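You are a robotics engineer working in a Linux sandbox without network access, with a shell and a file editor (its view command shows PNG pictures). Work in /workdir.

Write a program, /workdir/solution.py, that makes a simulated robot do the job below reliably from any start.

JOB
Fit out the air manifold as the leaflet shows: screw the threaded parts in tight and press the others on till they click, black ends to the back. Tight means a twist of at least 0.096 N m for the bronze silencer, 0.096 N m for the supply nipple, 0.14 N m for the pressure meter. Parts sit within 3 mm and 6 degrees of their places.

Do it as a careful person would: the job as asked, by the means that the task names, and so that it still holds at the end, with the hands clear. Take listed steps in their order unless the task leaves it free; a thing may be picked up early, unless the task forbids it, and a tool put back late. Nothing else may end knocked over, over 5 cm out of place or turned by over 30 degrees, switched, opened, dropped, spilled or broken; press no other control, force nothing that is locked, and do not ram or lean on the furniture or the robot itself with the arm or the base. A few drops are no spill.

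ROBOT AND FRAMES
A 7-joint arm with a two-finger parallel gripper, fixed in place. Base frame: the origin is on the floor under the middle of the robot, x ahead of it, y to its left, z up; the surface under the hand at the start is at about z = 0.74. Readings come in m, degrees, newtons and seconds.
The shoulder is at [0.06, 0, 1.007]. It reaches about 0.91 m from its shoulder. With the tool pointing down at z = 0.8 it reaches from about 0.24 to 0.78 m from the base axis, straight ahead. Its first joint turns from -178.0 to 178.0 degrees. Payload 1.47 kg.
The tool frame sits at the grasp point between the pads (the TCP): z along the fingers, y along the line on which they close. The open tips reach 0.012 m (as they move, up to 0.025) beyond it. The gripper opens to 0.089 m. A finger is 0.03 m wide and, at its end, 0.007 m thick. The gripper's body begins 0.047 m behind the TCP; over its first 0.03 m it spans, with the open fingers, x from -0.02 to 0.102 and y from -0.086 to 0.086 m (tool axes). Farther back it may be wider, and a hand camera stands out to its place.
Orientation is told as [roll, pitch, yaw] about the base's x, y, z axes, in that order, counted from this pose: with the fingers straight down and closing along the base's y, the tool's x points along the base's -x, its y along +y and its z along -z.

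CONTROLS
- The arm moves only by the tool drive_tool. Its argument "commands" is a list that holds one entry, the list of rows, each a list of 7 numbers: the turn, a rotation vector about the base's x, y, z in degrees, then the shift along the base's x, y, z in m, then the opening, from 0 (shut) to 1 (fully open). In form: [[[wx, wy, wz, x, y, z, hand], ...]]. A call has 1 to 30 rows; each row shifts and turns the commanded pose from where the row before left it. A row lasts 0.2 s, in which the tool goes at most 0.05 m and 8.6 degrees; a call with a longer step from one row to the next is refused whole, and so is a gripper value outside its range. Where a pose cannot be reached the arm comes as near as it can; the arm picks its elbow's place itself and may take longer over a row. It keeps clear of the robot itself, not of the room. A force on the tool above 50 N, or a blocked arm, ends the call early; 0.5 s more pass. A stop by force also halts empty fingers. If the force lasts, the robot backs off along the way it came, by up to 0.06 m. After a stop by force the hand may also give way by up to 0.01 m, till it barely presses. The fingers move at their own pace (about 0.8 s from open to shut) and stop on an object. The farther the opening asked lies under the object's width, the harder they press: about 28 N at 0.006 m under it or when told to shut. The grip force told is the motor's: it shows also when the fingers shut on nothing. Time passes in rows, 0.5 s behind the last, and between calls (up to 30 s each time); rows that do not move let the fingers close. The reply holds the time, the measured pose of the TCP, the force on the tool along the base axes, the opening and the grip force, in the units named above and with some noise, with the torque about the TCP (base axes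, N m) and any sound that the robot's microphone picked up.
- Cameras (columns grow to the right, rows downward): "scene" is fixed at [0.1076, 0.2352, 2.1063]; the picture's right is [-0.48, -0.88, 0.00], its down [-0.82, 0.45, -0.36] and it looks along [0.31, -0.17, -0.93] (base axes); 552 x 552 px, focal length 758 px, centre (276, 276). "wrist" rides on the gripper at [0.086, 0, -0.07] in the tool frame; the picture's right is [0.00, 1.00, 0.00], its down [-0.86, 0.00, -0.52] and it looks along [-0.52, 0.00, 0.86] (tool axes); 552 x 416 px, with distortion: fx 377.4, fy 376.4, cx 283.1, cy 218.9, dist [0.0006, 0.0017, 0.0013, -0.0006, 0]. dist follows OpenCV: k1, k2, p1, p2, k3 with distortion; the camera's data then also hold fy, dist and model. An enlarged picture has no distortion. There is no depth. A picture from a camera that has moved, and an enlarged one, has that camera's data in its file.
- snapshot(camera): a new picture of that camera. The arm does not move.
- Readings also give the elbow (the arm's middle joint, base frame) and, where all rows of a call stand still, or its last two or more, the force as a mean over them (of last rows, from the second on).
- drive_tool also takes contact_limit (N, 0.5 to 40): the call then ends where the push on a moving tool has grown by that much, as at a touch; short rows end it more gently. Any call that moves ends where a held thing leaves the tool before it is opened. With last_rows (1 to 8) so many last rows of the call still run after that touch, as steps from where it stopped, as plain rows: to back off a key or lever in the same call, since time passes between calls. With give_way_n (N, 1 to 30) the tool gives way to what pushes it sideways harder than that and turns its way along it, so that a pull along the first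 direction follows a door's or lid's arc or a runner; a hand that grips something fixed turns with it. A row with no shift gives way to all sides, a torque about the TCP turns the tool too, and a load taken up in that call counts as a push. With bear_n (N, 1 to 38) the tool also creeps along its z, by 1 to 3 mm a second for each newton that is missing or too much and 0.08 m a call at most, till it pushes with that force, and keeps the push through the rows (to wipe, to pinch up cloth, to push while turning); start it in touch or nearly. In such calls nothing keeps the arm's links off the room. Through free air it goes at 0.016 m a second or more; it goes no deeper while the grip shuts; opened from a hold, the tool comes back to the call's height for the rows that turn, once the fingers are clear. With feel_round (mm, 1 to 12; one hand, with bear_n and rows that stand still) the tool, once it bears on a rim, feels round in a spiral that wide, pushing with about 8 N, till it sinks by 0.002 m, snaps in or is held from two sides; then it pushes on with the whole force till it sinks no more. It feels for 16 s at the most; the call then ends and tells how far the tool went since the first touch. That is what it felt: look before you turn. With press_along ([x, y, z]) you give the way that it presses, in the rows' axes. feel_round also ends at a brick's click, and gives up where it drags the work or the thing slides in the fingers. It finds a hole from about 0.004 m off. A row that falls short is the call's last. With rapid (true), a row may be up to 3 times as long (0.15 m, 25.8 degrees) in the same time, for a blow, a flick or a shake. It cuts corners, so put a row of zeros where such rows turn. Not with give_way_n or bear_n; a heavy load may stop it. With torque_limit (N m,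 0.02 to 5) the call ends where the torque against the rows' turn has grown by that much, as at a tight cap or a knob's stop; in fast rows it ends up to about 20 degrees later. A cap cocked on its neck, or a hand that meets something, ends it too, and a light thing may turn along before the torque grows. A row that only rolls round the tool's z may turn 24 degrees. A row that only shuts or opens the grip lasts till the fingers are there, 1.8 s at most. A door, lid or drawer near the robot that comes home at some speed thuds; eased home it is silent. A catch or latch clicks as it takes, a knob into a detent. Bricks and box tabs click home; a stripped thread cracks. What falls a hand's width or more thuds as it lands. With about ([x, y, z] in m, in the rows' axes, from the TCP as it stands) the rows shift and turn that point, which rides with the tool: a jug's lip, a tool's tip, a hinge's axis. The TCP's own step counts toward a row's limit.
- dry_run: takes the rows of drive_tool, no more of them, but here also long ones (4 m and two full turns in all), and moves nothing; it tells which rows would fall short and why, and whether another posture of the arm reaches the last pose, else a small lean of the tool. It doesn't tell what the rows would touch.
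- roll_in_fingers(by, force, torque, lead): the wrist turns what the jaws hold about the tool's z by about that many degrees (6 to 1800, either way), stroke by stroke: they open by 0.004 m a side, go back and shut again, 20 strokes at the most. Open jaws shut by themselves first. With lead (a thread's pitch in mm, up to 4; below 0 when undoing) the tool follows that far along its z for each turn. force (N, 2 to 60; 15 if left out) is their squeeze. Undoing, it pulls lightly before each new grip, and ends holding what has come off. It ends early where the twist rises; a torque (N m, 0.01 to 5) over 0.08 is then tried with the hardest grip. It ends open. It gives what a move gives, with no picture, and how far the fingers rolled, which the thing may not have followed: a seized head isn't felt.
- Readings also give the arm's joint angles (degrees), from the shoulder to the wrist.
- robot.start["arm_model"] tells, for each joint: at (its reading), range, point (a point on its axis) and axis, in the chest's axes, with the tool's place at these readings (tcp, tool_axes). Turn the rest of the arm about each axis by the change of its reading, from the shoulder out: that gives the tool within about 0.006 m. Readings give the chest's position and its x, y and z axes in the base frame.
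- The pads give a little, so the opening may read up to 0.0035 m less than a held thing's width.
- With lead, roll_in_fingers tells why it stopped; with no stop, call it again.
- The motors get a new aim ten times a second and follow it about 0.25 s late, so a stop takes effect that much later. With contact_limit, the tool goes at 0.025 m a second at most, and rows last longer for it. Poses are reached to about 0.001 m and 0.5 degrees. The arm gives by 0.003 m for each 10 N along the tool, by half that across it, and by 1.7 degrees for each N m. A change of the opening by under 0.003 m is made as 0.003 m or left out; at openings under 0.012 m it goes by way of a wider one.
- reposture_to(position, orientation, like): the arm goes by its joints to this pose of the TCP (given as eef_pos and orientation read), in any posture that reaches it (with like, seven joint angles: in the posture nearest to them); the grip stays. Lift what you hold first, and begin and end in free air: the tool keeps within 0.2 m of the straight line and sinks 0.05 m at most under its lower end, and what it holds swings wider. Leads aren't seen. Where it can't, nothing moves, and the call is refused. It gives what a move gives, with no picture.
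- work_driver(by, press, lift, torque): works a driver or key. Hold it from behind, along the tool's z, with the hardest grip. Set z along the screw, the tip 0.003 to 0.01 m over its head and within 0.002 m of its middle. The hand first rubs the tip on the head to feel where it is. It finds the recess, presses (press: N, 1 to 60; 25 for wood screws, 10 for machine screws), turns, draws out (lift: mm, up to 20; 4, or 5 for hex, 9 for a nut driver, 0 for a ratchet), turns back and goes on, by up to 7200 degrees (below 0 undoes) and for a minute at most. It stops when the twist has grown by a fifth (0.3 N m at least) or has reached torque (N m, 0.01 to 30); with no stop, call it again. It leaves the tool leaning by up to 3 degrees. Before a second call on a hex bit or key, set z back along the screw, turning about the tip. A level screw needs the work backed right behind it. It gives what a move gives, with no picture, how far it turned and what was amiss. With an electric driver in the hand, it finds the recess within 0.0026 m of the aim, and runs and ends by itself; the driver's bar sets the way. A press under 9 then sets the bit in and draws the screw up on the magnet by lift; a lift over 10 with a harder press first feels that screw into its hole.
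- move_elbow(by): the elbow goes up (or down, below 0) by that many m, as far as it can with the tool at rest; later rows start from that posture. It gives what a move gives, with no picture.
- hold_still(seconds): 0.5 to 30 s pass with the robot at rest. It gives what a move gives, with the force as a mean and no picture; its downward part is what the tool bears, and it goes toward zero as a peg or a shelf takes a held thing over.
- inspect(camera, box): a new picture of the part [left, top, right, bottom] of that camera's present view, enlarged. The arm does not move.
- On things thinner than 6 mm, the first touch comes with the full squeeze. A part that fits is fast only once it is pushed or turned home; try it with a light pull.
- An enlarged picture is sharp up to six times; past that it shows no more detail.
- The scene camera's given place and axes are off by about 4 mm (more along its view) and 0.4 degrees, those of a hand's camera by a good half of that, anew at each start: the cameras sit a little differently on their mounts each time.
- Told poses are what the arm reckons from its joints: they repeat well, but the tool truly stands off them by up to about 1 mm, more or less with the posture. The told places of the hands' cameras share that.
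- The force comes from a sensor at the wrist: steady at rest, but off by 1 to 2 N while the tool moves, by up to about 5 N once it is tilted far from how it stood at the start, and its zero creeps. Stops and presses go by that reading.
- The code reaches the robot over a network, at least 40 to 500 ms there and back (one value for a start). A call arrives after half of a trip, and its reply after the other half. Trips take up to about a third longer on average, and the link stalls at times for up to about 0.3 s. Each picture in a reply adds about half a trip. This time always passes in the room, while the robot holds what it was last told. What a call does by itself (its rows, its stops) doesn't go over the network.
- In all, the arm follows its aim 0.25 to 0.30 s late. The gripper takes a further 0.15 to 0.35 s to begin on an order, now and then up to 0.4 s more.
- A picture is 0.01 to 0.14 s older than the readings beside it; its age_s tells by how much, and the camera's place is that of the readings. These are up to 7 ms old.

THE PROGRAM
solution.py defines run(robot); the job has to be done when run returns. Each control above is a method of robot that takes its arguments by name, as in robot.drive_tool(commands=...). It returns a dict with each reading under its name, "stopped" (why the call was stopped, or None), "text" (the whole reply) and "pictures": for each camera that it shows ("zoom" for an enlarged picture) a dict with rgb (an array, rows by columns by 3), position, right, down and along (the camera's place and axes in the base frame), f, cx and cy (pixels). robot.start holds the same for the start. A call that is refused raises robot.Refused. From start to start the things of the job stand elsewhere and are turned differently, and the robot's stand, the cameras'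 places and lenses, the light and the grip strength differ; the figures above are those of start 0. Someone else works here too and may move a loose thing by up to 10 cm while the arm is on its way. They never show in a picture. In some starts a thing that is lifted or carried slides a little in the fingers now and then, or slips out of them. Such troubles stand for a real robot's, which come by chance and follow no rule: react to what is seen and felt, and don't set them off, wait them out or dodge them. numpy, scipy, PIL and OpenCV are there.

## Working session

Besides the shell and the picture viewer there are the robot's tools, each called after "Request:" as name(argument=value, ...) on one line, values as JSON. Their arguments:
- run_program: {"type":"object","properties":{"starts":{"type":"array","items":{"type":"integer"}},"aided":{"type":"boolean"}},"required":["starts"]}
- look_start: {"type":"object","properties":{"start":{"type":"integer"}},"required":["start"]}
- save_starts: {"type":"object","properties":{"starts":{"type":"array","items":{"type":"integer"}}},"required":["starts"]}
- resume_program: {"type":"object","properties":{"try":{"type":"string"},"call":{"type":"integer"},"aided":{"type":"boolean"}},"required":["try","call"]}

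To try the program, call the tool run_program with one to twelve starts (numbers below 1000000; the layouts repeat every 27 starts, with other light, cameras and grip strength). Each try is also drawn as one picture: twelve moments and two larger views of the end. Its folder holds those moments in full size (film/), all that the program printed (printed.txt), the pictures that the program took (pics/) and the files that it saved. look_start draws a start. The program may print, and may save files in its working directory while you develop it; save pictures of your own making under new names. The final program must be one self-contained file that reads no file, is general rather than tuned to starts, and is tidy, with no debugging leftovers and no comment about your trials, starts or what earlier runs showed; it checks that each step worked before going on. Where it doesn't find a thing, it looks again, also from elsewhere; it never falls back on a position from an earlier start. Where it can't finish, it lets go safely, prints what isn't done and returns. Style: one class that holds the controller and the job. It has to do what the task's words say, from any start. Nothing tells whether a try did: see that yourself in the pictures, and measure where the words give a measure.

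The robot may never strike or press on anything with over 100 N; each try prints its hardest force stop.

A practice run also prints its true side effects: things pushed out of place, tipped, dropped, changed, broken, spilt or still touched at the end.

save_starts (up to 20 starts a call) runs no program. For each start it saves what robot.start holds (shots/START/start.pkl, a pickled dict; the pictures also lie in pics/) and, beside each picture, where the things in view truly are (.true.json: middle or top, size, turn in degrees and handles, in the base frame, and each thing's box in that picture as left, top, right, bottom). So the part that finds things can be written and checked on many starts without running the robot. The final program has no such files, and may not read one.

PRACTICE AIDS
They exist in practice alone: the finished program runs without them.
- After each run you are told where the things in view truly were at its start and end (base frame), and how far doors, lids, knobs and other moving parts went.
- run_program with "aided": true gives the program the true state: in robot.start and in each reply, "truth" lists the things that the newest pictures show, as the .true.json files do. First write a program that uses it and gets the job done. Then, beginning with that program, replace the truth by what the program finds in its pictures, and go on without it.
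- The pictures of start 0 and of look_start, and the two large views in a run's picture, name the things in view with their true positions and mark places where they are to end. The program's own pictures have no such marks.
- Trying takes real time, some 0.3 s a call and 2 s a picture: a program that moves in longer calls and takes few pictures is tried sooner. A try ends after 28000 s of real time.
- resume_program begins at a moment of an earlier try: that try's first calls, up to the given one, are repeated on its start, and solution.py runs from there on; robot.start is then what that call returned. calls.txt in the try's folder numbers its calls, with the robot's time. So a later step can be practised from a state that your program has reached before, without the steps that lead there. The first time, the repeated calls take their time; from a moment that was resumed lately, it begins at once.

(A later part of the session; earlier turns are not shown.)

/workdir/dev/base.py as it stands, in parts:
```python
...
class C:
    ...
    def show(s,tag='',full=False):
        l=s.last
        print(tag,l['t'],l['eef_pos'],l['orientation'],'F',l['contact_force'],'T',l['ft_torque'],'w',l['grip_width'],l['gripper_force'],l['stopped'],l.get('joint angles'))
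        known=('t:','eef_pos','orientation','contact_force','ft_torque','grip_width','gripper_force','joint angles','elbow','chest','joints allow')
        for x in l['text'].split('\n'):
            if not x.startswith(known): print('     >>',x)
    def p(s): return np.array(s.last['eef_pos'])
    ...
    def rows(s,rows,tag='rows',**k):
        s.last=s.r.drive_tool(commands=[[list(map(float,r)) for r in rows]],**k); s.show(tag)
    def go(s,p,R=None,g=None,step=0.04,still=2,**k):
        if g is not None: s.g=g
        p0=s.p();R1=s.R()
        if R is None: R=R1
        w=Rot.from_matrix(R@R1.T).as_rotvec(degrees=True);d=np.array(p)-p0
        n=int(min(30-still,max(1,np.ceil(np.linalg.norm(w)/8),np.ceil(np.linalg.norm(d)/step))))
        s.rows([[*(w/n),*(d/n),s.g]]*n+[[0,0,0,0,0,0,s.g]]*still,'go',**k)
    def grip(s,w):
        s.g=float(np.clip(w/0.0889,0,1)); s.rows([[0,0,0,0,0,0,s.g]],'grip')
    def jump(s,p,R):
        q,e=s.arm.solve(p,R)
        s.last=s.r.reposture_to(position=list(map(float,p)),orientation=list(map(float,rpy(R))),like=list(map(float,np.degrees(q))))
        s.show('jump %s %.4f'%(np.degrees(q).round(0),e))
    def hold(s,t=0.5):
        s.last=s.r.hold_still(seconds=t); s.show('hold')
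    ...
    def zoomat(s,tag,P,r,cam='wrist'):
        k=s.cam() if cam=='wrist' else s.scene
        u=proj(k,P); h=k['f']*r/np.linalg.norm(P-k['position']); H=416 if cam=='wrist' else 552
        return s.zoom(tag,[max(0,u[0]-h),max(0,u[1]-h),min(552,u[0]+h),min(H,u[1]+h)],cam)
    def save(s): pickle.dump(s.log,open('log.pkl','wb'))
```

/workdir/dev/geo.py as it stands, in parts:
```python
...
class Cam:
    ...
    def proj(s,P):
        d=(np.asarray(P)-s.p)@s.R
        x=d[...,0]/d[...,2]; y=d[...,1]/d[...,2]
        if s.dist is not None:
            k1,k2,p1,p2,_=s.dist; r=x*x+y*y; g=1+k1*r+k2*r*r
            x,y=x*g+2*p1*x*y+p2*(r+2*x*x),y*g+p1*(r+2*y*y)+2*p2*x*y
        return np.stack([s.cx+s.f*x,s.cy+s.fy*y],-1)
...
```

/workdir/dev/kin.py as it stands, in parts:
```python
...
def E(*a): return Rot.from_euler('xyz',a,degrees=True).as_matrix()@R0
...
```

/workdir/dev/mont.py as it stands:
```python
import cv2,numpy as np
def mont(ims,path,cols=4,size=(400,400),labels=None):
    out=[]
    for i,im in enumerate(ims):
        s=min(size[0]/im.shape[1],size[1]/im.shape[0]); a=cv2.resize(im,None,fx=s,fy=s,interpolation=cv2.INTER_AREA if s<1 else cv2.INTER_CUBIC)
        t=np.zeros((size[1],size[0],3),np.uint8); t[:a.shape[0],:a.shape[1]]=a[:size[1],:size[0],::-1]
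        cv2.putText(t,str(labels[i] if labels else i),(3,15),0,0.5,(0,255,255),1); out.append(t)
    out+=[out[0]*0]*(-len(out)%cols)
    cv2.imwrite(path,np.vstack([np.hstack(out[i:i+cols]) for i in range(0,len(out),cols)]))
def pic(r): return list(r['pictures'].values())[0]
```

View /workdir/tmp/a.png

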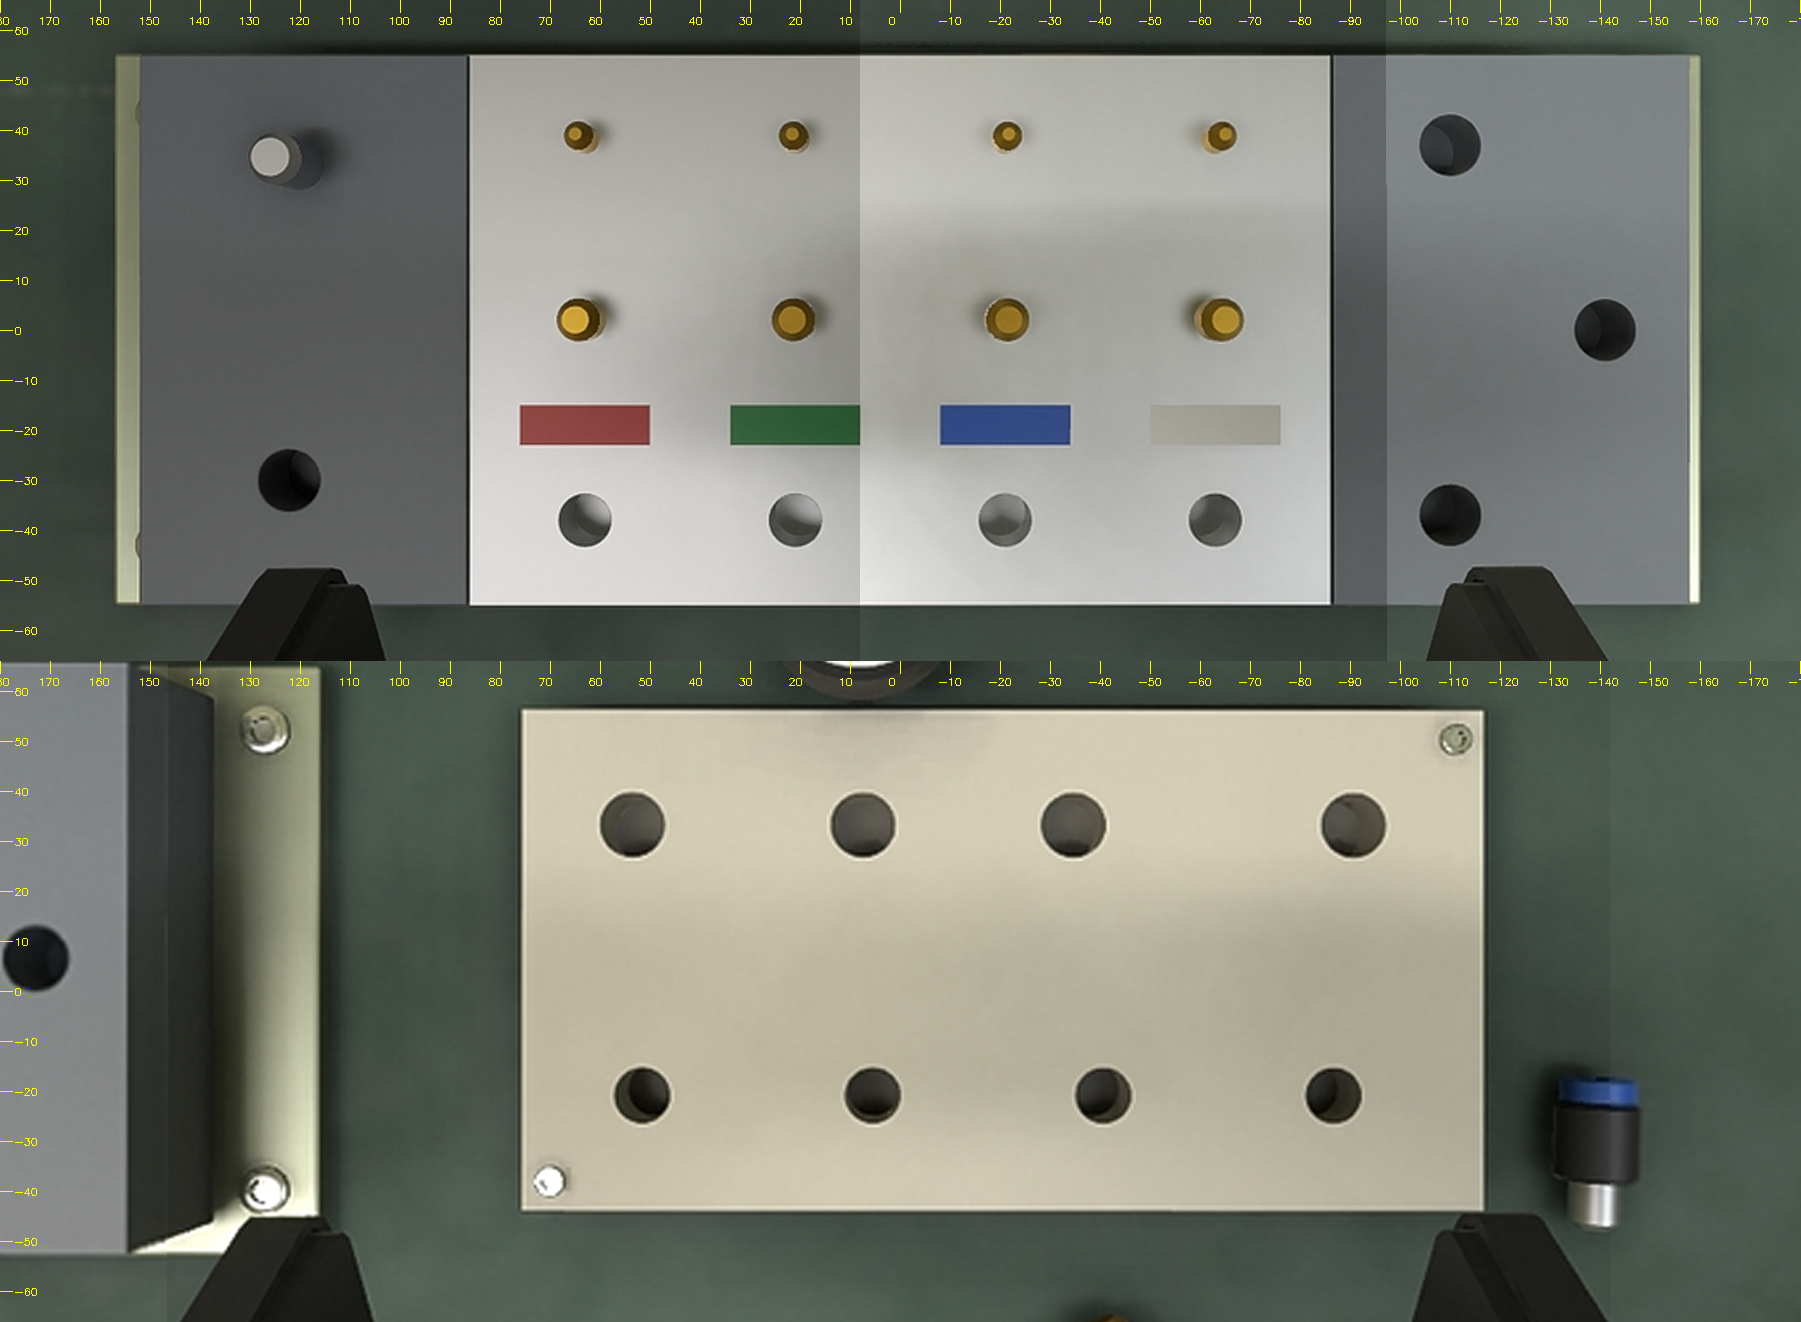

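```bash
cd /workdir/dev; cat > t3.py <<'EOF'
from geo import *
L=pickle.load(open('../runs/006_start0/log.pkl','rb')); cal=np.load('cal0.npy')
M=[Cam(pic(r),cal) for t,r,l in L if t=='man']; H=[Cam(pic(r),cal) for t,r,l in L if t=='hold']
O=np.array([0.5664,0.0016,0.7764])
def cen(c,P):
    im,G,u=c.rect(P,(1,0,0),(0,1,0),80,80,0.00015)
    if u.min()<2 or u[...,0].max()>c.rgb.shape[1]-3 or u[...,1].max()>c.rgb.shape[0]-3: return
    a=cv2.GaussianBlur(im.astype(float).sum(2),(0,0),1.5)
    bg=np.r_[a[0],a[-1],a[:,0],a[:,-1]]
    if bg.min()<0.8*np.median(bg): return
    m=a<0.8*np.median(bg)
    return c.proj(G[m].mean(0)),np.sqrt(m.sum()/np.pi)*.3
for x,y in [(33.3,53.5),(33.3,7.5),(33.3,-34.5),(33.3,-90.7),(-20.8,51.5),(-20.8,5.5),(-20.8,-40.5),(-20.8,-86.7)]:
    P=np.array([.56+x/1000,-.3+y/1000,.758])
    for it in range(2):
        o=[(c,cen(c,P)) for c in H[1::2]]; o=[(c,r) for c,r in o if r]
        r=least_squares(lambda P:np.concatenate([c.proj(P)-r[0] for c,r in o]),P); P=r.x
    print((P*1000).round(2),len(o),r.fun.std().round(2),np.median([r[1] for c,r in o]).round(2))
def circ(x,y,z,d): 
    t=np.linspace(0,2*np.pi,40); return O+np.c_[x+d/2*np.cos(t),y+d/2*np.sin(t),z+0*t]/1000
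def rect(x0,x1,y0,y1,z): return O+np.array([[x0,y0,z],[x1,y0,z],[x1,y1,z],[x0,y1,z]])/1000
W=[rect(-55,55,-158,152,0),rect(-55,55,-158,152,-32),rect(-61,61,-180,176,-32),rect(-61,61,-180,176,-36),circ(34,120,0,10),circ(34,120,12,7.6),circ(34,120,10.5,10)]
for y in (63,21,-21,-63): W+=[circ(2,y,0,9),circ(2,y,7,5.6),circ(38,y,0,6),circ(38,y,7,2.6)]
ims=[]
for c in (M[19],M[17],M[15],H[1]):
    S=1.6; im=cv2.resize(c.rgb,None,fx=S,fy=S,interpolation=cv2.INTER_CUBIC)
    for w in W: cv2.polylines(im,[(((c.proj(w)+.5)*S-.5)*16).astype(np.int32)],True,(255,0,255),1,cv2.LINE_AA,4)
    ims.append(im)
mont(ims,'../tmp/a.png',2,(883,666))
# parts
L=pickle.load(open('../runs/005_start0/log.pkl','rb'))
T=L[0][1]['truth']; print([ (t['name'],t['size'],t['centre'],t['yaw']) for t in T if 'leaf' in t['name']])
import json
T=json.load(open('../shots/0/pics/000_scene.true.json'))['things']
Z=[Cam(pic(r),cal) for t,r in L if not t.startswith('leaf') and 'zoom' in r['pictures']]
ims=[]
for t,c in list(zip(T,Z))[4:11]:
    a=np.radians(t['yaw']); im=c.rect(t['centre'],(np.cos(a),np.sin(a),0),(np.sin(a),-np.cos(a),0),260,260,0.0001)[0]
    for x in range(-25,26,5):
        cv2.line(im,(260+x*10,0),(260+x*10,15),(255,255,0));cv2.line(im,(0,260+x*10),(15,260+x*10),(255,255,0))
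    ims.append(im)
mont([ims[i] for i in (0,1,3,4,5,6)],'../tmp/b.png',3,(521,521))
EOF
python3 t3.py
```

```text
[ 593.44 -246.55  758.57] 5 0.36 13.18
[ 593.44 -292.56  758.49] 5 0.33 13.16
[ 593.42 -334.58  758.45] 5 0.29 13.16
[ 593.35 -390.55  758.39] 4 0.28 13.17
[ 539.44 -248.47  758.46] 5 0.29 11.41
[ 539.41 -294.5   758.39] 5 0.25 11.37
[ 539.4  -340.54  758.31] 5 0.22 11.38
[ 539.38 -386.56  758.29] 5 0.19 11.38
[('valve block leaflet', [0.42, 0.193, 0.265], [0.855, 0.005, 0.873], -81.0)]
```

View /workdir/tmp/a.png

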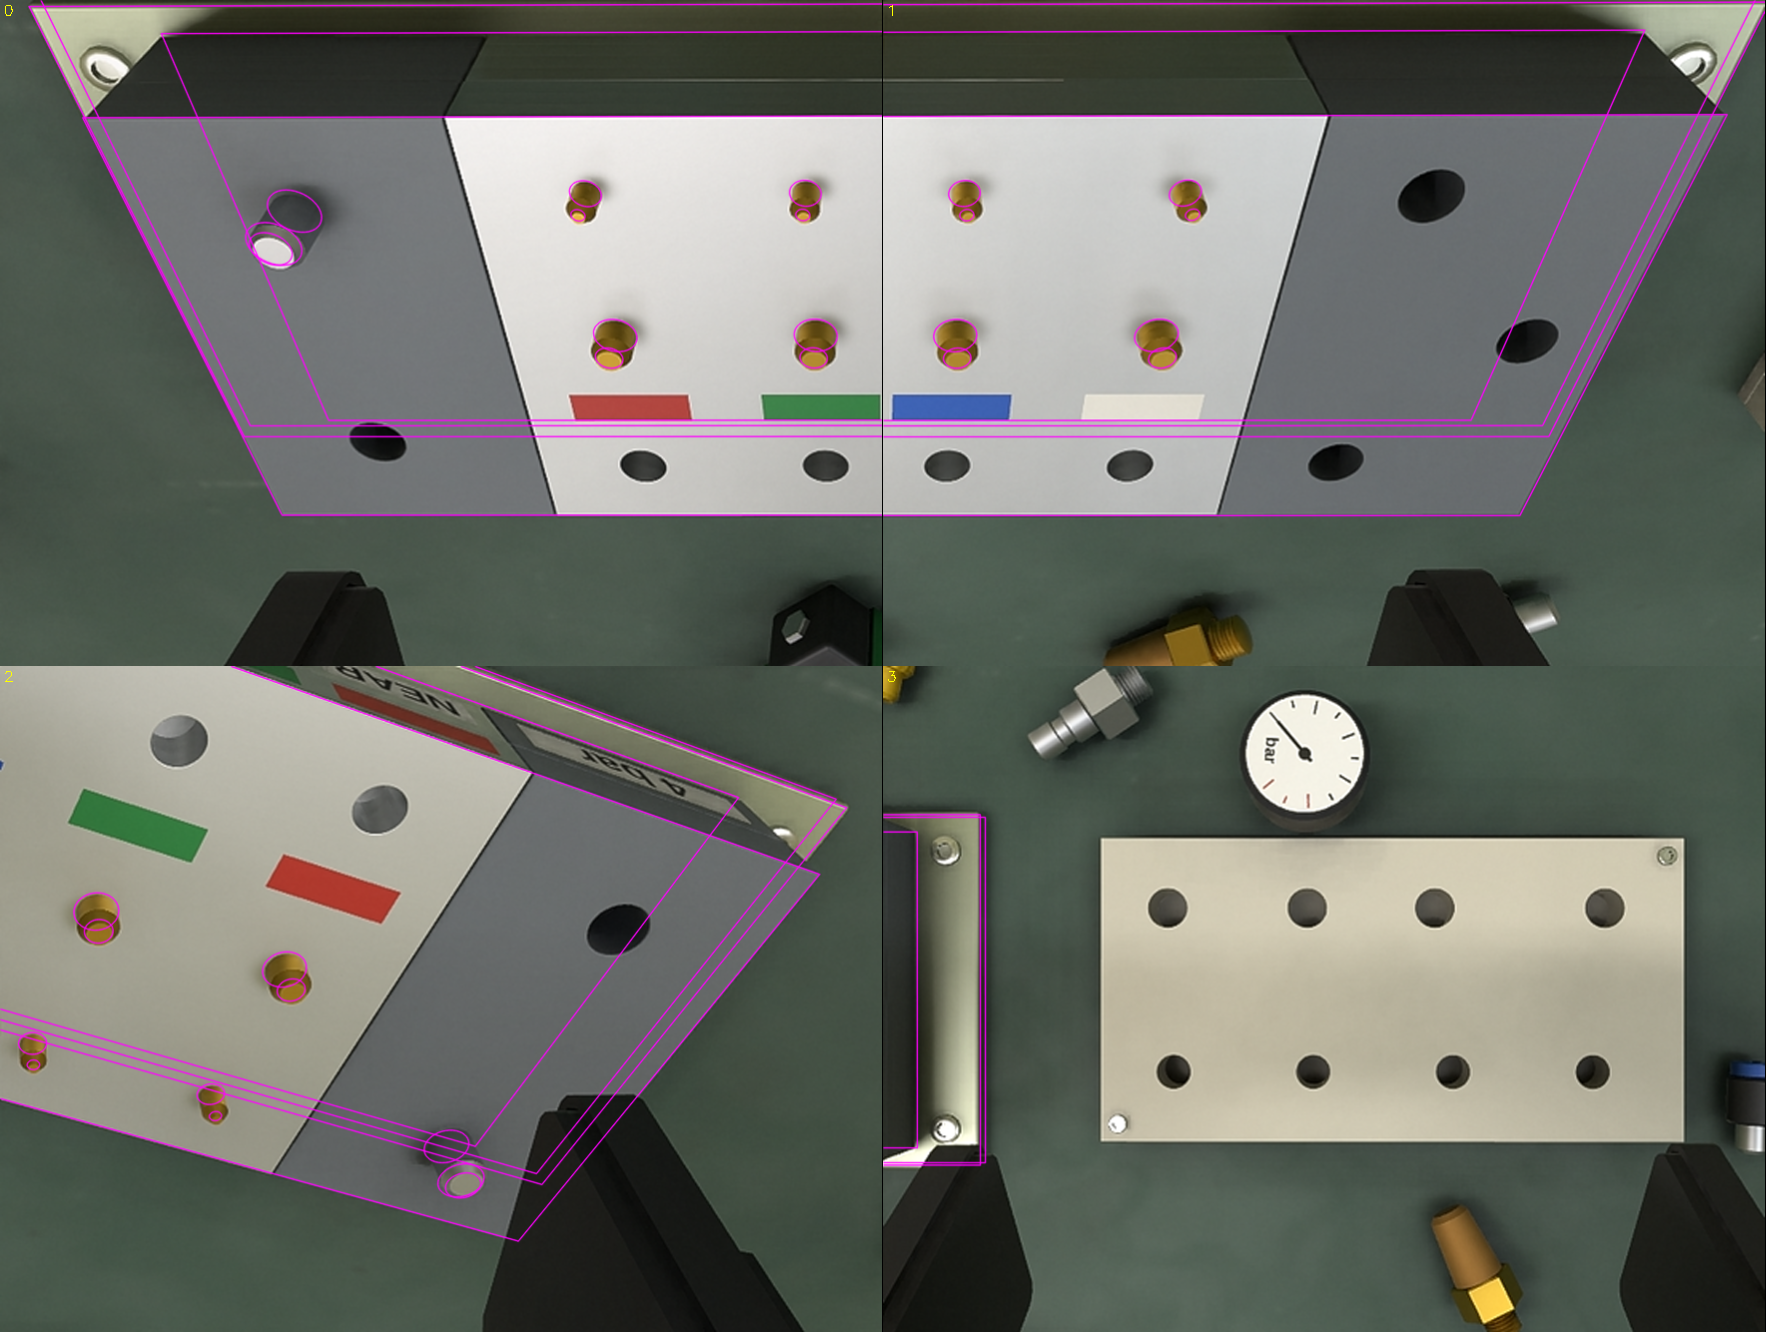

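View /workdir/tmp/b.png

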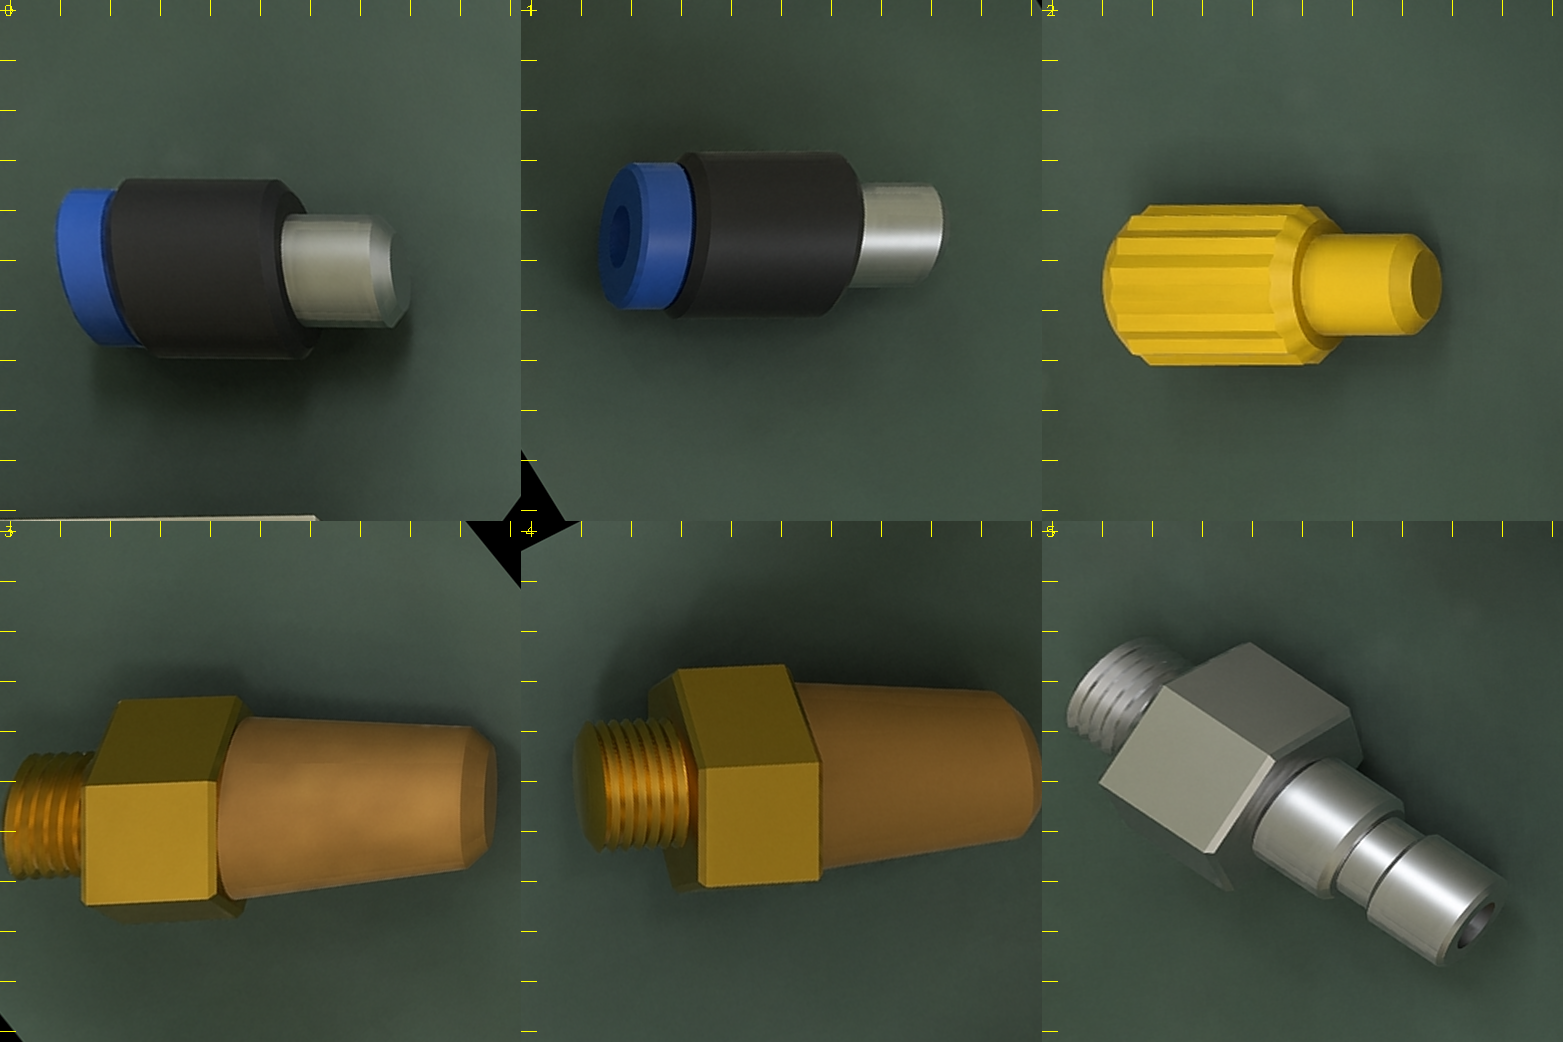

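```bash
cd /workdir; cat >> dev/base.py <<'EOF'
    def fine(s,p,R,n=2):
        for i in range(n): s.go(p,R,still=2)
def quiet():
    sys.stdout=open('out.txt','w',buffering=1)
O=np.array([0.5664,0.0016,0.776])
EOF
cat > solution.py <<'EOF'
import sys; sys.path.insert(0,'/workdir/dev')
from base import *
def run(robot):
    quiet()
    c=C(robot); c.scene=robot.start['pictures']['scene']
    R=E(0,0,180); Z=np.array([0,0,1.])
    m=np.array([0.637,-0.294,0.778])
    c.jump(m+Z*0.08,R); c.grip(0.06)
    for i in range(2): c.rows([[0,0,0,0,0,0,c.g]]*2)
    for i in range(3): c.rows([[0,0,0,0.0003,0,0,c.g]]+[[0,0,0,0,0,0,c.g]]*2)
    for i in range(3): c.rows([[0.2,0,0,-0.0003,0,0,c.g]]+[[0,0,0,0,0,0,c.g]]*2)
    c.fine(m+Z*0.05,R); c.zoomat('pre',m,0.04)
    c.go(m+Z*(0.024-0.016),R,contact_limit=5); c.grip(0); c.zoomat('held',m,0.04)
    c.go(c.p()+Z*0.07,R); c.zoomat('held',c.p()-Z*0.015,0.04); c.zoomat('held',c.p()-Z*0.015,0.04,'scene')
    h=O+[-0.030,0.122,0]
    c.jump(h+Z*(0.046+0.03),R); c.fine(h+Z*(0.046+0.005),R); c.zoomat('over',h+Z*0.01,0.04)
    c.go(h+Z*(0.046-0.012),R,contact_limit=4,step=0.001); c.hold();c.zoomat('in',h+Z*0.01,0.04)
    for i in range(3):
        c.last=robot.roll_in_fingers(by=1000,force=15,torque=0.2,lead=1.5); c.show('roll'); print({k:v for k,v in c.last.items() if k not in('text','truth')})
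        c.zoomat('rolled',h+Z*0.01,0.04); print([t for t in c.log[-1][1]['truth'] if 'meter' in t['name']])
    c.grip(0.06); c.go(c.p()+Z*0.08,R)
    # cap
    m=np.array([0.686,-0.042,0.764])
    c.jump(m+Z*0.1,R); c.grip(0.05); c.fine(m+Z*0.05,R); c.go(m+Z*(0.025-0.019),R,contact_limit=5); c.grip(0)
    c.go(c.p()+Z*0.08,R); h=O+[0.034,0.120,0]
    c.jump(h+Z*(0.030+0.05),R); c.fine(h+Z*(0.030+0.016),R); c.zoomat('over',h+Z*0.01,0.04)
    c.go(h+Z*(0.030-0.002),R,contact_limit=4,step=0.001); c.hold()
    for i in range(10): c.rows([[0,0,0,0,0,-0.001,c.g]]+[[0,0,0,0,0,0,c.g]]*2)
    c.zoomat('in',h+Z*0.01,0.04); print([t for t in c.log[-1][1]['truth'] if 'cap' in t['name']])
    for i in range(12): c.rows([[0,0,0,0,0,0.001,c.g]]+[[0,0,0,0,0,0,c.g]]*2)
    c.grip(0.05); c.go(c.p()+Z*0.08,R)
    c.save()
EOF
```

```text
(no output)
```

Request:
run_program(starts=[0], aided=true)

```text
start 0: the program ran to its end; ended at 94 s after 72 calls; force stops 0; side effects: none; picture: runs/007_start0/film.png
truly, at the start (base frame, m): red solenoid valve middle [0.488, 0.298, 0.752], turned 135.0 degrees; green solenoid valve middle [0.403, 0.034, 0.752], turned 38.0 degrees; blue solenoid valve middle [0.701, 0.326, 0.752], turned 114.0 degrees; blanking plate middle [0.592, 0.314, 0.749], turned 25.0 degrees; hose fitting middle [0.525, -0.446, 0.748], turned 179.0 degrees; hose fitting middle [0.428, -0.192, 0.748], turned -56.0 degrees; hose fitting middle [0.709, -0.283, 0.748], turned -35.0 degrees; port stopper middle [0.678, -0.151, 0.748], turned 169.0 degrees; bronze silencer middle [0.415, -0.097, 0.749], turned 128.0 degrees; bronze silencer middle [0.469, -0.352, 0.749], turned 26.0 degrees; supply nipple middle [0.659, -0.22, 0.75],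 turned 157.0 degrees; pressure meter middle [0.637, -0.294, 0.759], turned 175.0 degrees; regulator cap middle [0.686, -0.042, 0.752], turned 72.0 degrees
truly, at the end (base frame, m): red solenoid valve middle [0.488, 0.298, 0.752], turned 135.0 degrees; green solenoid valve middle [0.403, 0.034, 0.752], turned 38.0 degrees; blue solenoid valve middle [0.701, 0.326, 0.752], turned 114.0 degrees; blanking plate middle [0.592, 0.314, 0.749], turned 25.0 degrees; hose fitting middle [0.525, -0.446, 0.748], turned 179.0 degrees; hose fitting middle [0.719, -0.267, 0.748], turned 56.0 degrees; port stopper middle [0.678, -0.151, 0.748], turned 169.0 degrees; bronze silencer middle [0.415, -0.097, 0.749], turned 128.0 degrees; bronze silencer middle [0.469, -0.352, 0.749], turned 26.0 degrees; supply nipple middle [0.659, -0.22, 0.75], turned 157.0 degrees; pressure meter middle [0.697, -0.308, 0.759], turned -22.0 degrees; regulator cap middle [0.602, 0.122, 0.794], turned 76.0 degrees; valve block leaflet middle [0.855, 0.005, 0.873], turned -81.0 degrees
```

```bash
cd /workdir; cut -c1-420 runs/007_start0/out.txt | sed -E 's/None \[[-0-9., ]*\]$//' | grep -v "mean force"
```

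```text
jump [-27.  41.   0.  76.  -0.  63. -27.] 0.0000 4.1 [0.6371, -0.2939, 0.8578] [0.0, -0.2, 179.8] F [-0.3, -0.4, 0.0] T [0.06, -0.04, 0.0] w 0.0888 0.0 
grip 5.8 [0.637, -0.2939, 0.8577] [0.0, -0.2, -179.8] F [-0.4, -0.3, 0.2] T [0.04, -0.05, 0.0] w 0.0599 0.2 
rows 6.8 [0.637, -0.2939, 0.8577] [0.0, -0.2, -179.8] F [-0.3, -0.2, 0.1] T [0.04, -0.05, 0.0] w 0.0599 0.0 
rows 7.8 [0.637, -0.2939, 0.8577] [0.0, -0.2, -179.8] F [-0.4, -0.3, 0.1] T [0.04, -0.05, 0.0] w 0.0599 0.0 
rows 9.1 [0.637, -0.2939, 0.8577] [0.0, -0.2, -179.8] F [-0.5, -0.3, 0.2] T [0.04, -0.06, 0.0] w 0.0599 0.1 
rows 10.3 [0.637, -0.2939, 0.8577] [0.0, -0.2, -179.8] F [-0.7, -0.2, 0.2] T [0.03, -0.09, 0.0] w 0.0599 0.1 
rows 11.6 [0.6379, -0.2947, 0.8576] [0.0, -0.2, -179.8] F [-0.9, -0.1, 0.3] T [0.01, -0.12, 0.0] w 0.0599 0.0 
rows 12.8 [0.6379, -0.2947, 0.8577] [0.0, -0.2, -179.8] F [-0.7, -0.2, 0.2] T [0.03, -0.09, 0.0] w 0.0599 0.1 
rows 14.0 [0.6369, -0.2941, 0.8577] [-0.4, 0.1, -179.8] F [-0.1, -0.7, -0.1] T [0.1, -0.02, 0.0] w 0.0599 0.0 
rows 15.3 [0.637, -0.2941, 0.8577] [-0.4, 0.1, -179.8] F [0.0, -0.8, -0.1] T [0.11, 0.01, 0.0] w 0.0599 0.1 
go 16.5 [0.6369, -0.294, 0.8281] [-0.4, 0.1, 179.7] F [0.0, -0.4, 0.2] T [0.05, 0.0, 0.01] w 0.0599 0.1 
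go 17.8 [0.637, -0.2943, 0.8284] [0.2, -0.2, -179.8] F [-0.3, -0.5, 0.0] T [0.06, -0.04, 0.0] w 0.0599 0.1 
go 20.6 [0.6371, -0.2933, 0.7855] [-0.2, 0.0, 179.7] F [-0.2, -0.3, 0.1] T [0.04, -0.03, 0.0] w 0.0599 0.0 
grip 22.7 [0.6371, -0.2933, 0.7857] [-0.2, 0.0, 179.7] F [-0.2, -0.5, 0.2] T [0.07, -0.04, 0.0] w 0.0 18.4 
go 24.3 [0.6365, -0.2936, 0.8558] [0.4, 0.0, -179.8] F [-0.6, -0.6, -0.2] T [0.07, -0.09, -0.01] w 0.0 18.6 
jump [ 15.  13.  -0. 121.   0.  46.  15.] 0.0000 26.4 [0.5359, 0.1238, 0.8523] [0.2, 0.2, -180.0] F [0.1, -0.9, 0.0] T [0.11, 0.02, 0.0] w 0.0 18.6 
go 27.6 [0.5371, 0.1233, 0.8267] [-0.1, -0.3, -180.0] F [-0.2, -0.3, 0.1] T [0.04, -0.03, 0.0] w 0.0 18.5 
go 28.9 [0.5361, 0.124, 0.8269] [0.1, 0.2, -180.0] F [0.0, -0.4, -0.1] T [0.05, 0.0, 0.0] w 0.0 18.7 
go 33.5 [0.5364, 0.1238, 0.8098] [-0.2, -0.2, -180.0] F [-0.2, -0.7, 0.0] T [0.1, -0.02, 0.0] w 0.0 19.1 
hold 34.5 [0.5365, 0.1238, 0.8098] [-0.2, -0.2, -180.0] F [-0.2, -0.4, 0.0] T [0.06, -0.01, 0.0] w 0.0 18.7 
roll 36.8 [0.5365, 0.1238, 0.8098] [-0.2, -0.2, -180.0] F [-0.1, -0.5, 0.1] T [0.07, -0.01, 0.0] w 0.0 18.7 the jaws are shut, and hold nothing [13.6, 17.5, 0.9, 122.7, -0.1, 39.9, 14.5]
     >> fingers rolled: 0.0
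     >> strokes: 0
     >> stopped: the jaws are shut, and hold nothing
[{'name': 'pressure meter', 'centre': [0.697, -0.308, 0.759], 'size': [0.04, 0.04, 0.038], 'yaw': -22.0, 'tilt': 180, 'foot_top_z': [0.74, 0.778]}]
roll 39.1 [0.5365, 0.1238, 0.8098] [-0.2, -0.2, -180.0] F [-0.2, -0.6, 0.0] T [0.08, -0.02, 0.0] w 0.0 18.5 the jaws are shut, and hold nothing [13.6, 17.5, 0.9, 122.7, -0.1, 39.9, 14.5]
     >> fingers rolled: 0.0
     >> strokes: 0
     >> stopped: the jaws are shut, and hold nothing
[{'name': 'pressure meter', 'centre': [0.697, -0.308, 0.759], 'size': [0.04, 0.04, 0.038], 'yaw': -22.0, 'tilt': 180, 'foot_top_z': [0.74, 0.778]}]
roll 41.4 [0.5365, 0.1238, 0.8098] [-0.2, -0.2, -180.0] F [-0.1, -0.5, -0.1] T [0.07, 0.0, 0.0] w 0.0 19.0 the jaws are shut, and hold nothing [13.6, 17.5, 0.9, 122.7, -0.1, 39.9, 14.5]
     >> fingers rolled: 0.0
     >> strokes: 0
     >> stopped: the jaws are shut, and hold nothing
[{'name': 'pressure meter', 'centre': [0.697, -0.308, 0.759], 'size': [0.04, 0.04, 0.038], 'yaw': -22.0, 'tilt': 180, 'foot_top_z': [0.74, 0.778]}]
grip 43.1 [0.5365, 0.1238, 0.8098] [-0.2, -0.2, -180.0] F [-0.3, -0.6, 0.1] T [0.09, -0.04, 0.0] w 0.0596 0.1 
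go 44.6 [0.5361, 0.1241, 0.8903] [-0.2, 0.1, -180.0] F [-0.3, -0.7, 0.1] T [0.1, -0.04, -0.01] w 0.0596 0.0 
jump [-4. 36.  0. 83.  0. 60. -4.] 0.0000 46.1 [0.6867, -0.0421, 0.8637] [-0.1, -0.1, -180.0] F [-0.3, -0.6, 0.0] T [0.07, -0.05, -0.01] w 0.0596 0.0 
grip 47.3 [0.686, -0.0423, 0.8643] [0.0, -0.1, -180.0] F [-0.5, -0.5, -0.1] T [0.07, -0.07, -0.01] w 0.0496 0.0 
go 48.8 [0.6863, -0.0414, 0.8134] [0.0, -0.1, -180.0] F [-0.3, -0.3, 0.0] T [0.04, -0.03, -0.01] w 0.0496 0.0 
go 50.0 [0.6859, -0.0425, 0.8146] [0.0, -0.1, -180.0] F [-0.2, -0.4, -0.1] T [0.06, -0.01, -0.01] w 0.0496 0.0 
go 52.8 [0.6855, -0.0419, 0.7695] [0.2, 0.3, -180.0] F [-0.1, -0.5, 0.5] T [0.07, 0.0, 0.0] w 0.0496 0.1 
grip 54.8 [0.6855, -0.0419, 0.7695] [0.2, 0.3, -180.0] F [0.0, -0.3, 0.4] T [0.04, 0.01, 0.0] w 0.0296 28.2 
go 56.3 [0.6858, -0.0418, 0.8503] [0.0, 0.0, -180.0] F [-0.4, -0.9, 0.2] T [0.12, -0.05, -0.01] w 0.0296 27.8 
jump [ 13.  23.  -0. 106.   0.  51.  13.] 0.0000 57.5 [0.5999, 0.1215, 0.8555] [0.0, 0.0, -180.0] F [-0.4, -0.3, 0.4] T [0.05, -0.04, 0.0] w 0.0296 28.1 
go 58.8 [0.6011, 0.1216, 0.8223] [0.0, 0.0, -180.0] F [-0.2, -0.7, 0.2] T [0.1, -0.02, 0.0] w 0.0296 28.2 
go 60.0 [0.6002, 0.122, 0.8226] [0.0, 0.0, -180.0] F [-0.3, -0.6, -0.1] T [0.08, -0.03, 0.0] w 0.0296 28.4 
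go 62.3 [0.6005, 0.122, 0.8176] [0.0, 0.0, -180.0] F [0.0, -0.5, 0.5] T [0.08, -0.01, 0.0] w 0.0296 28.1 stopped in row 8: the force on the tool changed by as much as was asked; the commanded pose now lies on the row's line, as far along as the tool got [12.4, 26.4, 0.3, 107.4, -0.2, 46.1, 12.8]
     >> stopped in row 8: the force on the tool changed by as much as was asked; the commanded pose now lies on the row's line, as far along as the tool got
hold 63.4 [0.6005, 0.122, 0.8176] [0.0, 0.0, -180.0] F [-0.4, -0.7, 0.4] T [0.1, -0.05, 0.0] w 0.0296 28.2 
rows 64.7 [0.6006, 0.122, 0.8176] [0.0, 0.0, -180.0] F [-0.4, -0.7, 2.8] T [0.08, -0.01, 0.0] w 0.0296 27.7 
rows 65.9 [0.6007, 0.122, 0.8175] [0.0, 0.0, -180.0] F [-1.4, -0.8, 4.6] T [0.06, 0.01, 0.0] w 0.0296 28.0 
rows 67.1 [0.6007, 0.122, 0.8175] [-0.1, 0.1, -179.9] F [-1.1, 0.0, 5.7] T [0.09, 0.01, -0.01] w 0.0296 27.9 
rows 68.4 [0.6008, 0.1219, 0.8175] [-0.1, 0.1, -179.9] F [-1.8, -0.1, 7.3] T [0.07, 0.04, -0.01] w 0.0296 27.4 
rows 69.6 [0.601, 0.1219, 0.8175] [-0.1, 0.1, -179.9] F [-2.6, -0.2, 9.0] T [0.05, 0.07, -0.01] w 0.0296 28.3 
rows 70.8 [0.6009, 0.1219, 0.8174] [-0.1, 0.2, -180.0] F [-1.9, -0.8, 10.1] T [0.05, 0.05, -0.01] w 0.0296 27.6 
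rows 72.1 [0.6012, 0.122, 0.8172] [-0.1, 0.2, -180.0] F [-2.1, -0.9, 11.3] T [0.05, 0.06, -0.01] w 0.0296 28.4 
rows 73.3 [0.6022, 0.1222, 0.817] [-0.1, 0.3, -180.0] F [-2.2, -0.8, 12.4] T [0.03, 0.06, -0.01] w 0.0296 28.4 
rows 74.5 [0.6024, 0.1223, 0.817] [-0.1, 0.3, -180.0] F [-1.7, -0.8, 12.2] T [0.04, 0.05, -0.01] w 0.0296 28.2 
rows 75.8 [0.6026, 0.1224, 0.817] [0.0, 0.4, 180.0] F [-2.5, -1.7, 14.4] T [0.01, 0.05, 0.0] w 0.0296 27.9 
[{'name': 'regulator cap', 'centre': [0.604, 0.122, 0.8], 'size': [0.03, 0.03, 0.024], 'yaw': 73.0, 'tilt': 3, 'foot_top_z': [0.786, 0.813]}]
rows 77.2 [0.6027, 0.1222, 0.817] [-0.1, 0.5, -180.0] F [-0.7, -0.4, 12.1] T [0.03, 0.02, 0.0] w 0.0296 28.1 
rows 78.4 [0.6027, 0.1222, 0.817] [-0.1, 0.5, -180.0] F [0.0, -0.5, 10.6] T [0.07, -0.02, 0.0] w 0.0296 27.6 
rows 79.6 [0.6027, 0.1221, 0.817] [-0.1, 0.5, -180.0] F [0.2, -0.4, 10.6] T [0.06, -0.01, 0.0] w 0.0296 28.5 
rows 80.9 [0.6027, 0.1221, 0.817] [-0.1, 0.5, -180.0] F [0.8, -0.1, 8.9] T [0.05, -0.06, 0.0] w 0.0296 27.9 
rows 82.1 [0.6025, 0.122, 0.8171] [-0.1, 0.5, -179.9] F [1.6, 0.0, 7.3] T [0.08, -0.07, 0.0] w 0.0296 27.7 
rows 83.4 [0.6022, 0.1219, 0.8171] [-0.1, 0.4, -179.9] F [2.0, 0.1, 5.7] T [0.08, -0.1, 0.0] w 0.0296 28.1 
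rows 84.6 [0.6019, 0.1219, 0.8171] [0.0, 0.3, -180.0] F [1.6, -0.7, 4.7] T [0.06, -0.09, 0.01] w 0.0296 28.1 
rows 85.8 [0.6016, 0.1218, 0.8171] [-0.1, 0.2, -180.0] F [1.0, -0.2, 3.4] T [0.08, -0.06, 0.0] w 0.0296 27.3 
rows 87.1 [0.6004, 0.1218, 0.8168] [-0.1, 0.1, -180.0] F [1.0, 0.0, 2.8] T [0.05, -0.07, -0.01] w 0.0296 27.9 
rows 88.3 [0.6001, 0.1215, 0.8177] [-0.1, 0.1, -180.0] F [-0.1, -0.5, 0.0] T [0.06, 0.0, 0.0] w 0.0296 27.9 
rows 89.6 [0.6001, 0.1215, 0.8187] [0.0, 0.0, -180.0] F [0.0, -0.9, -0.2] T [0.12, 0.01, -0.01] w 0.0296 27.7 
rows 90.8 [0.6002, 0.1213, 0.8198] [0.0, 0.0, -180.0] F [-0.1, -0.6, 0.0] T [0.08, -0.01, -0.01] w 0.0296 27.8 
grip 92.2 [0.6002, 0.1213, 0.8198] [0.0, 0.0, -180.0] F [0.0, -0.5, 0.1] T [0.07, 0.01, -0.01] w 0.0496 0.0 
go 93.7 [0.6, 0.122, 0.8997] [0.0, 0.0, -180.0] F [-0.1, -0.2, 0.0] T [0.02, -0.01, -0.01] w 0.0496 0.1 
```

```bash
cd /workdir/dev; cat > showlog.py <<'EOF'
import sys,pickle
from mont import *
L=pickle.load(open(f'/workdir/runs/{sys.argv[1]}/log.pkl','rb'))
sel=eval(sys.argv[2]) if len(sys.argv)>2 else range(len(L))
mont([pic(L[i][1])['rgb'] for i in sel],'/workdir/tmp/a.png',int(sys.argv[3]) if len(sys.argv)>3 else 5,(320,300),[f'{i} {L[i][0]}' for i in sel])
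EOF
python3 showlog.py 007_start0 "[0,1,3,6,9,10]" 3
```

```text
(no output)
```

View /workdir/tmp/a.png

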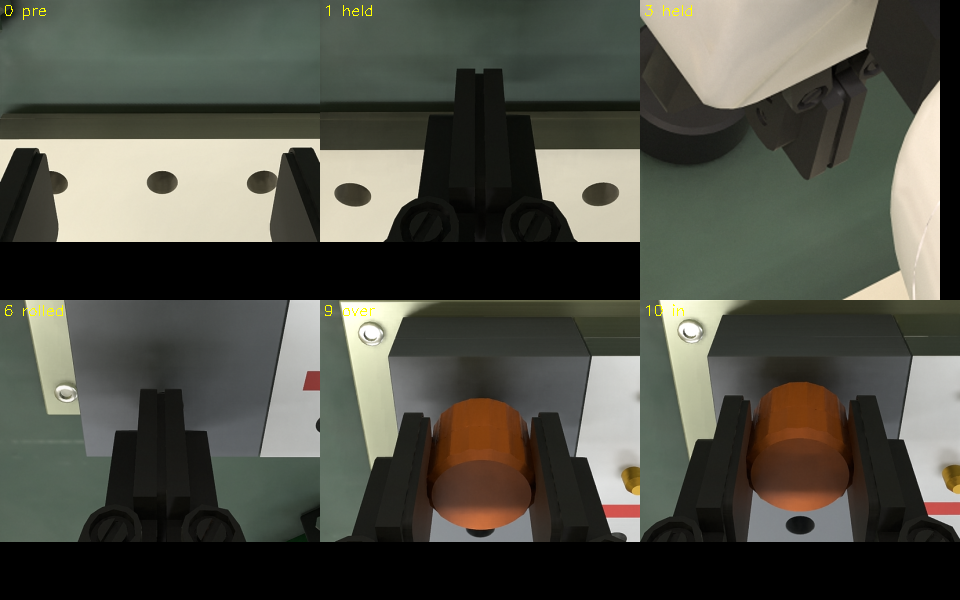

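View /workdir/runs/007_start0/film.png

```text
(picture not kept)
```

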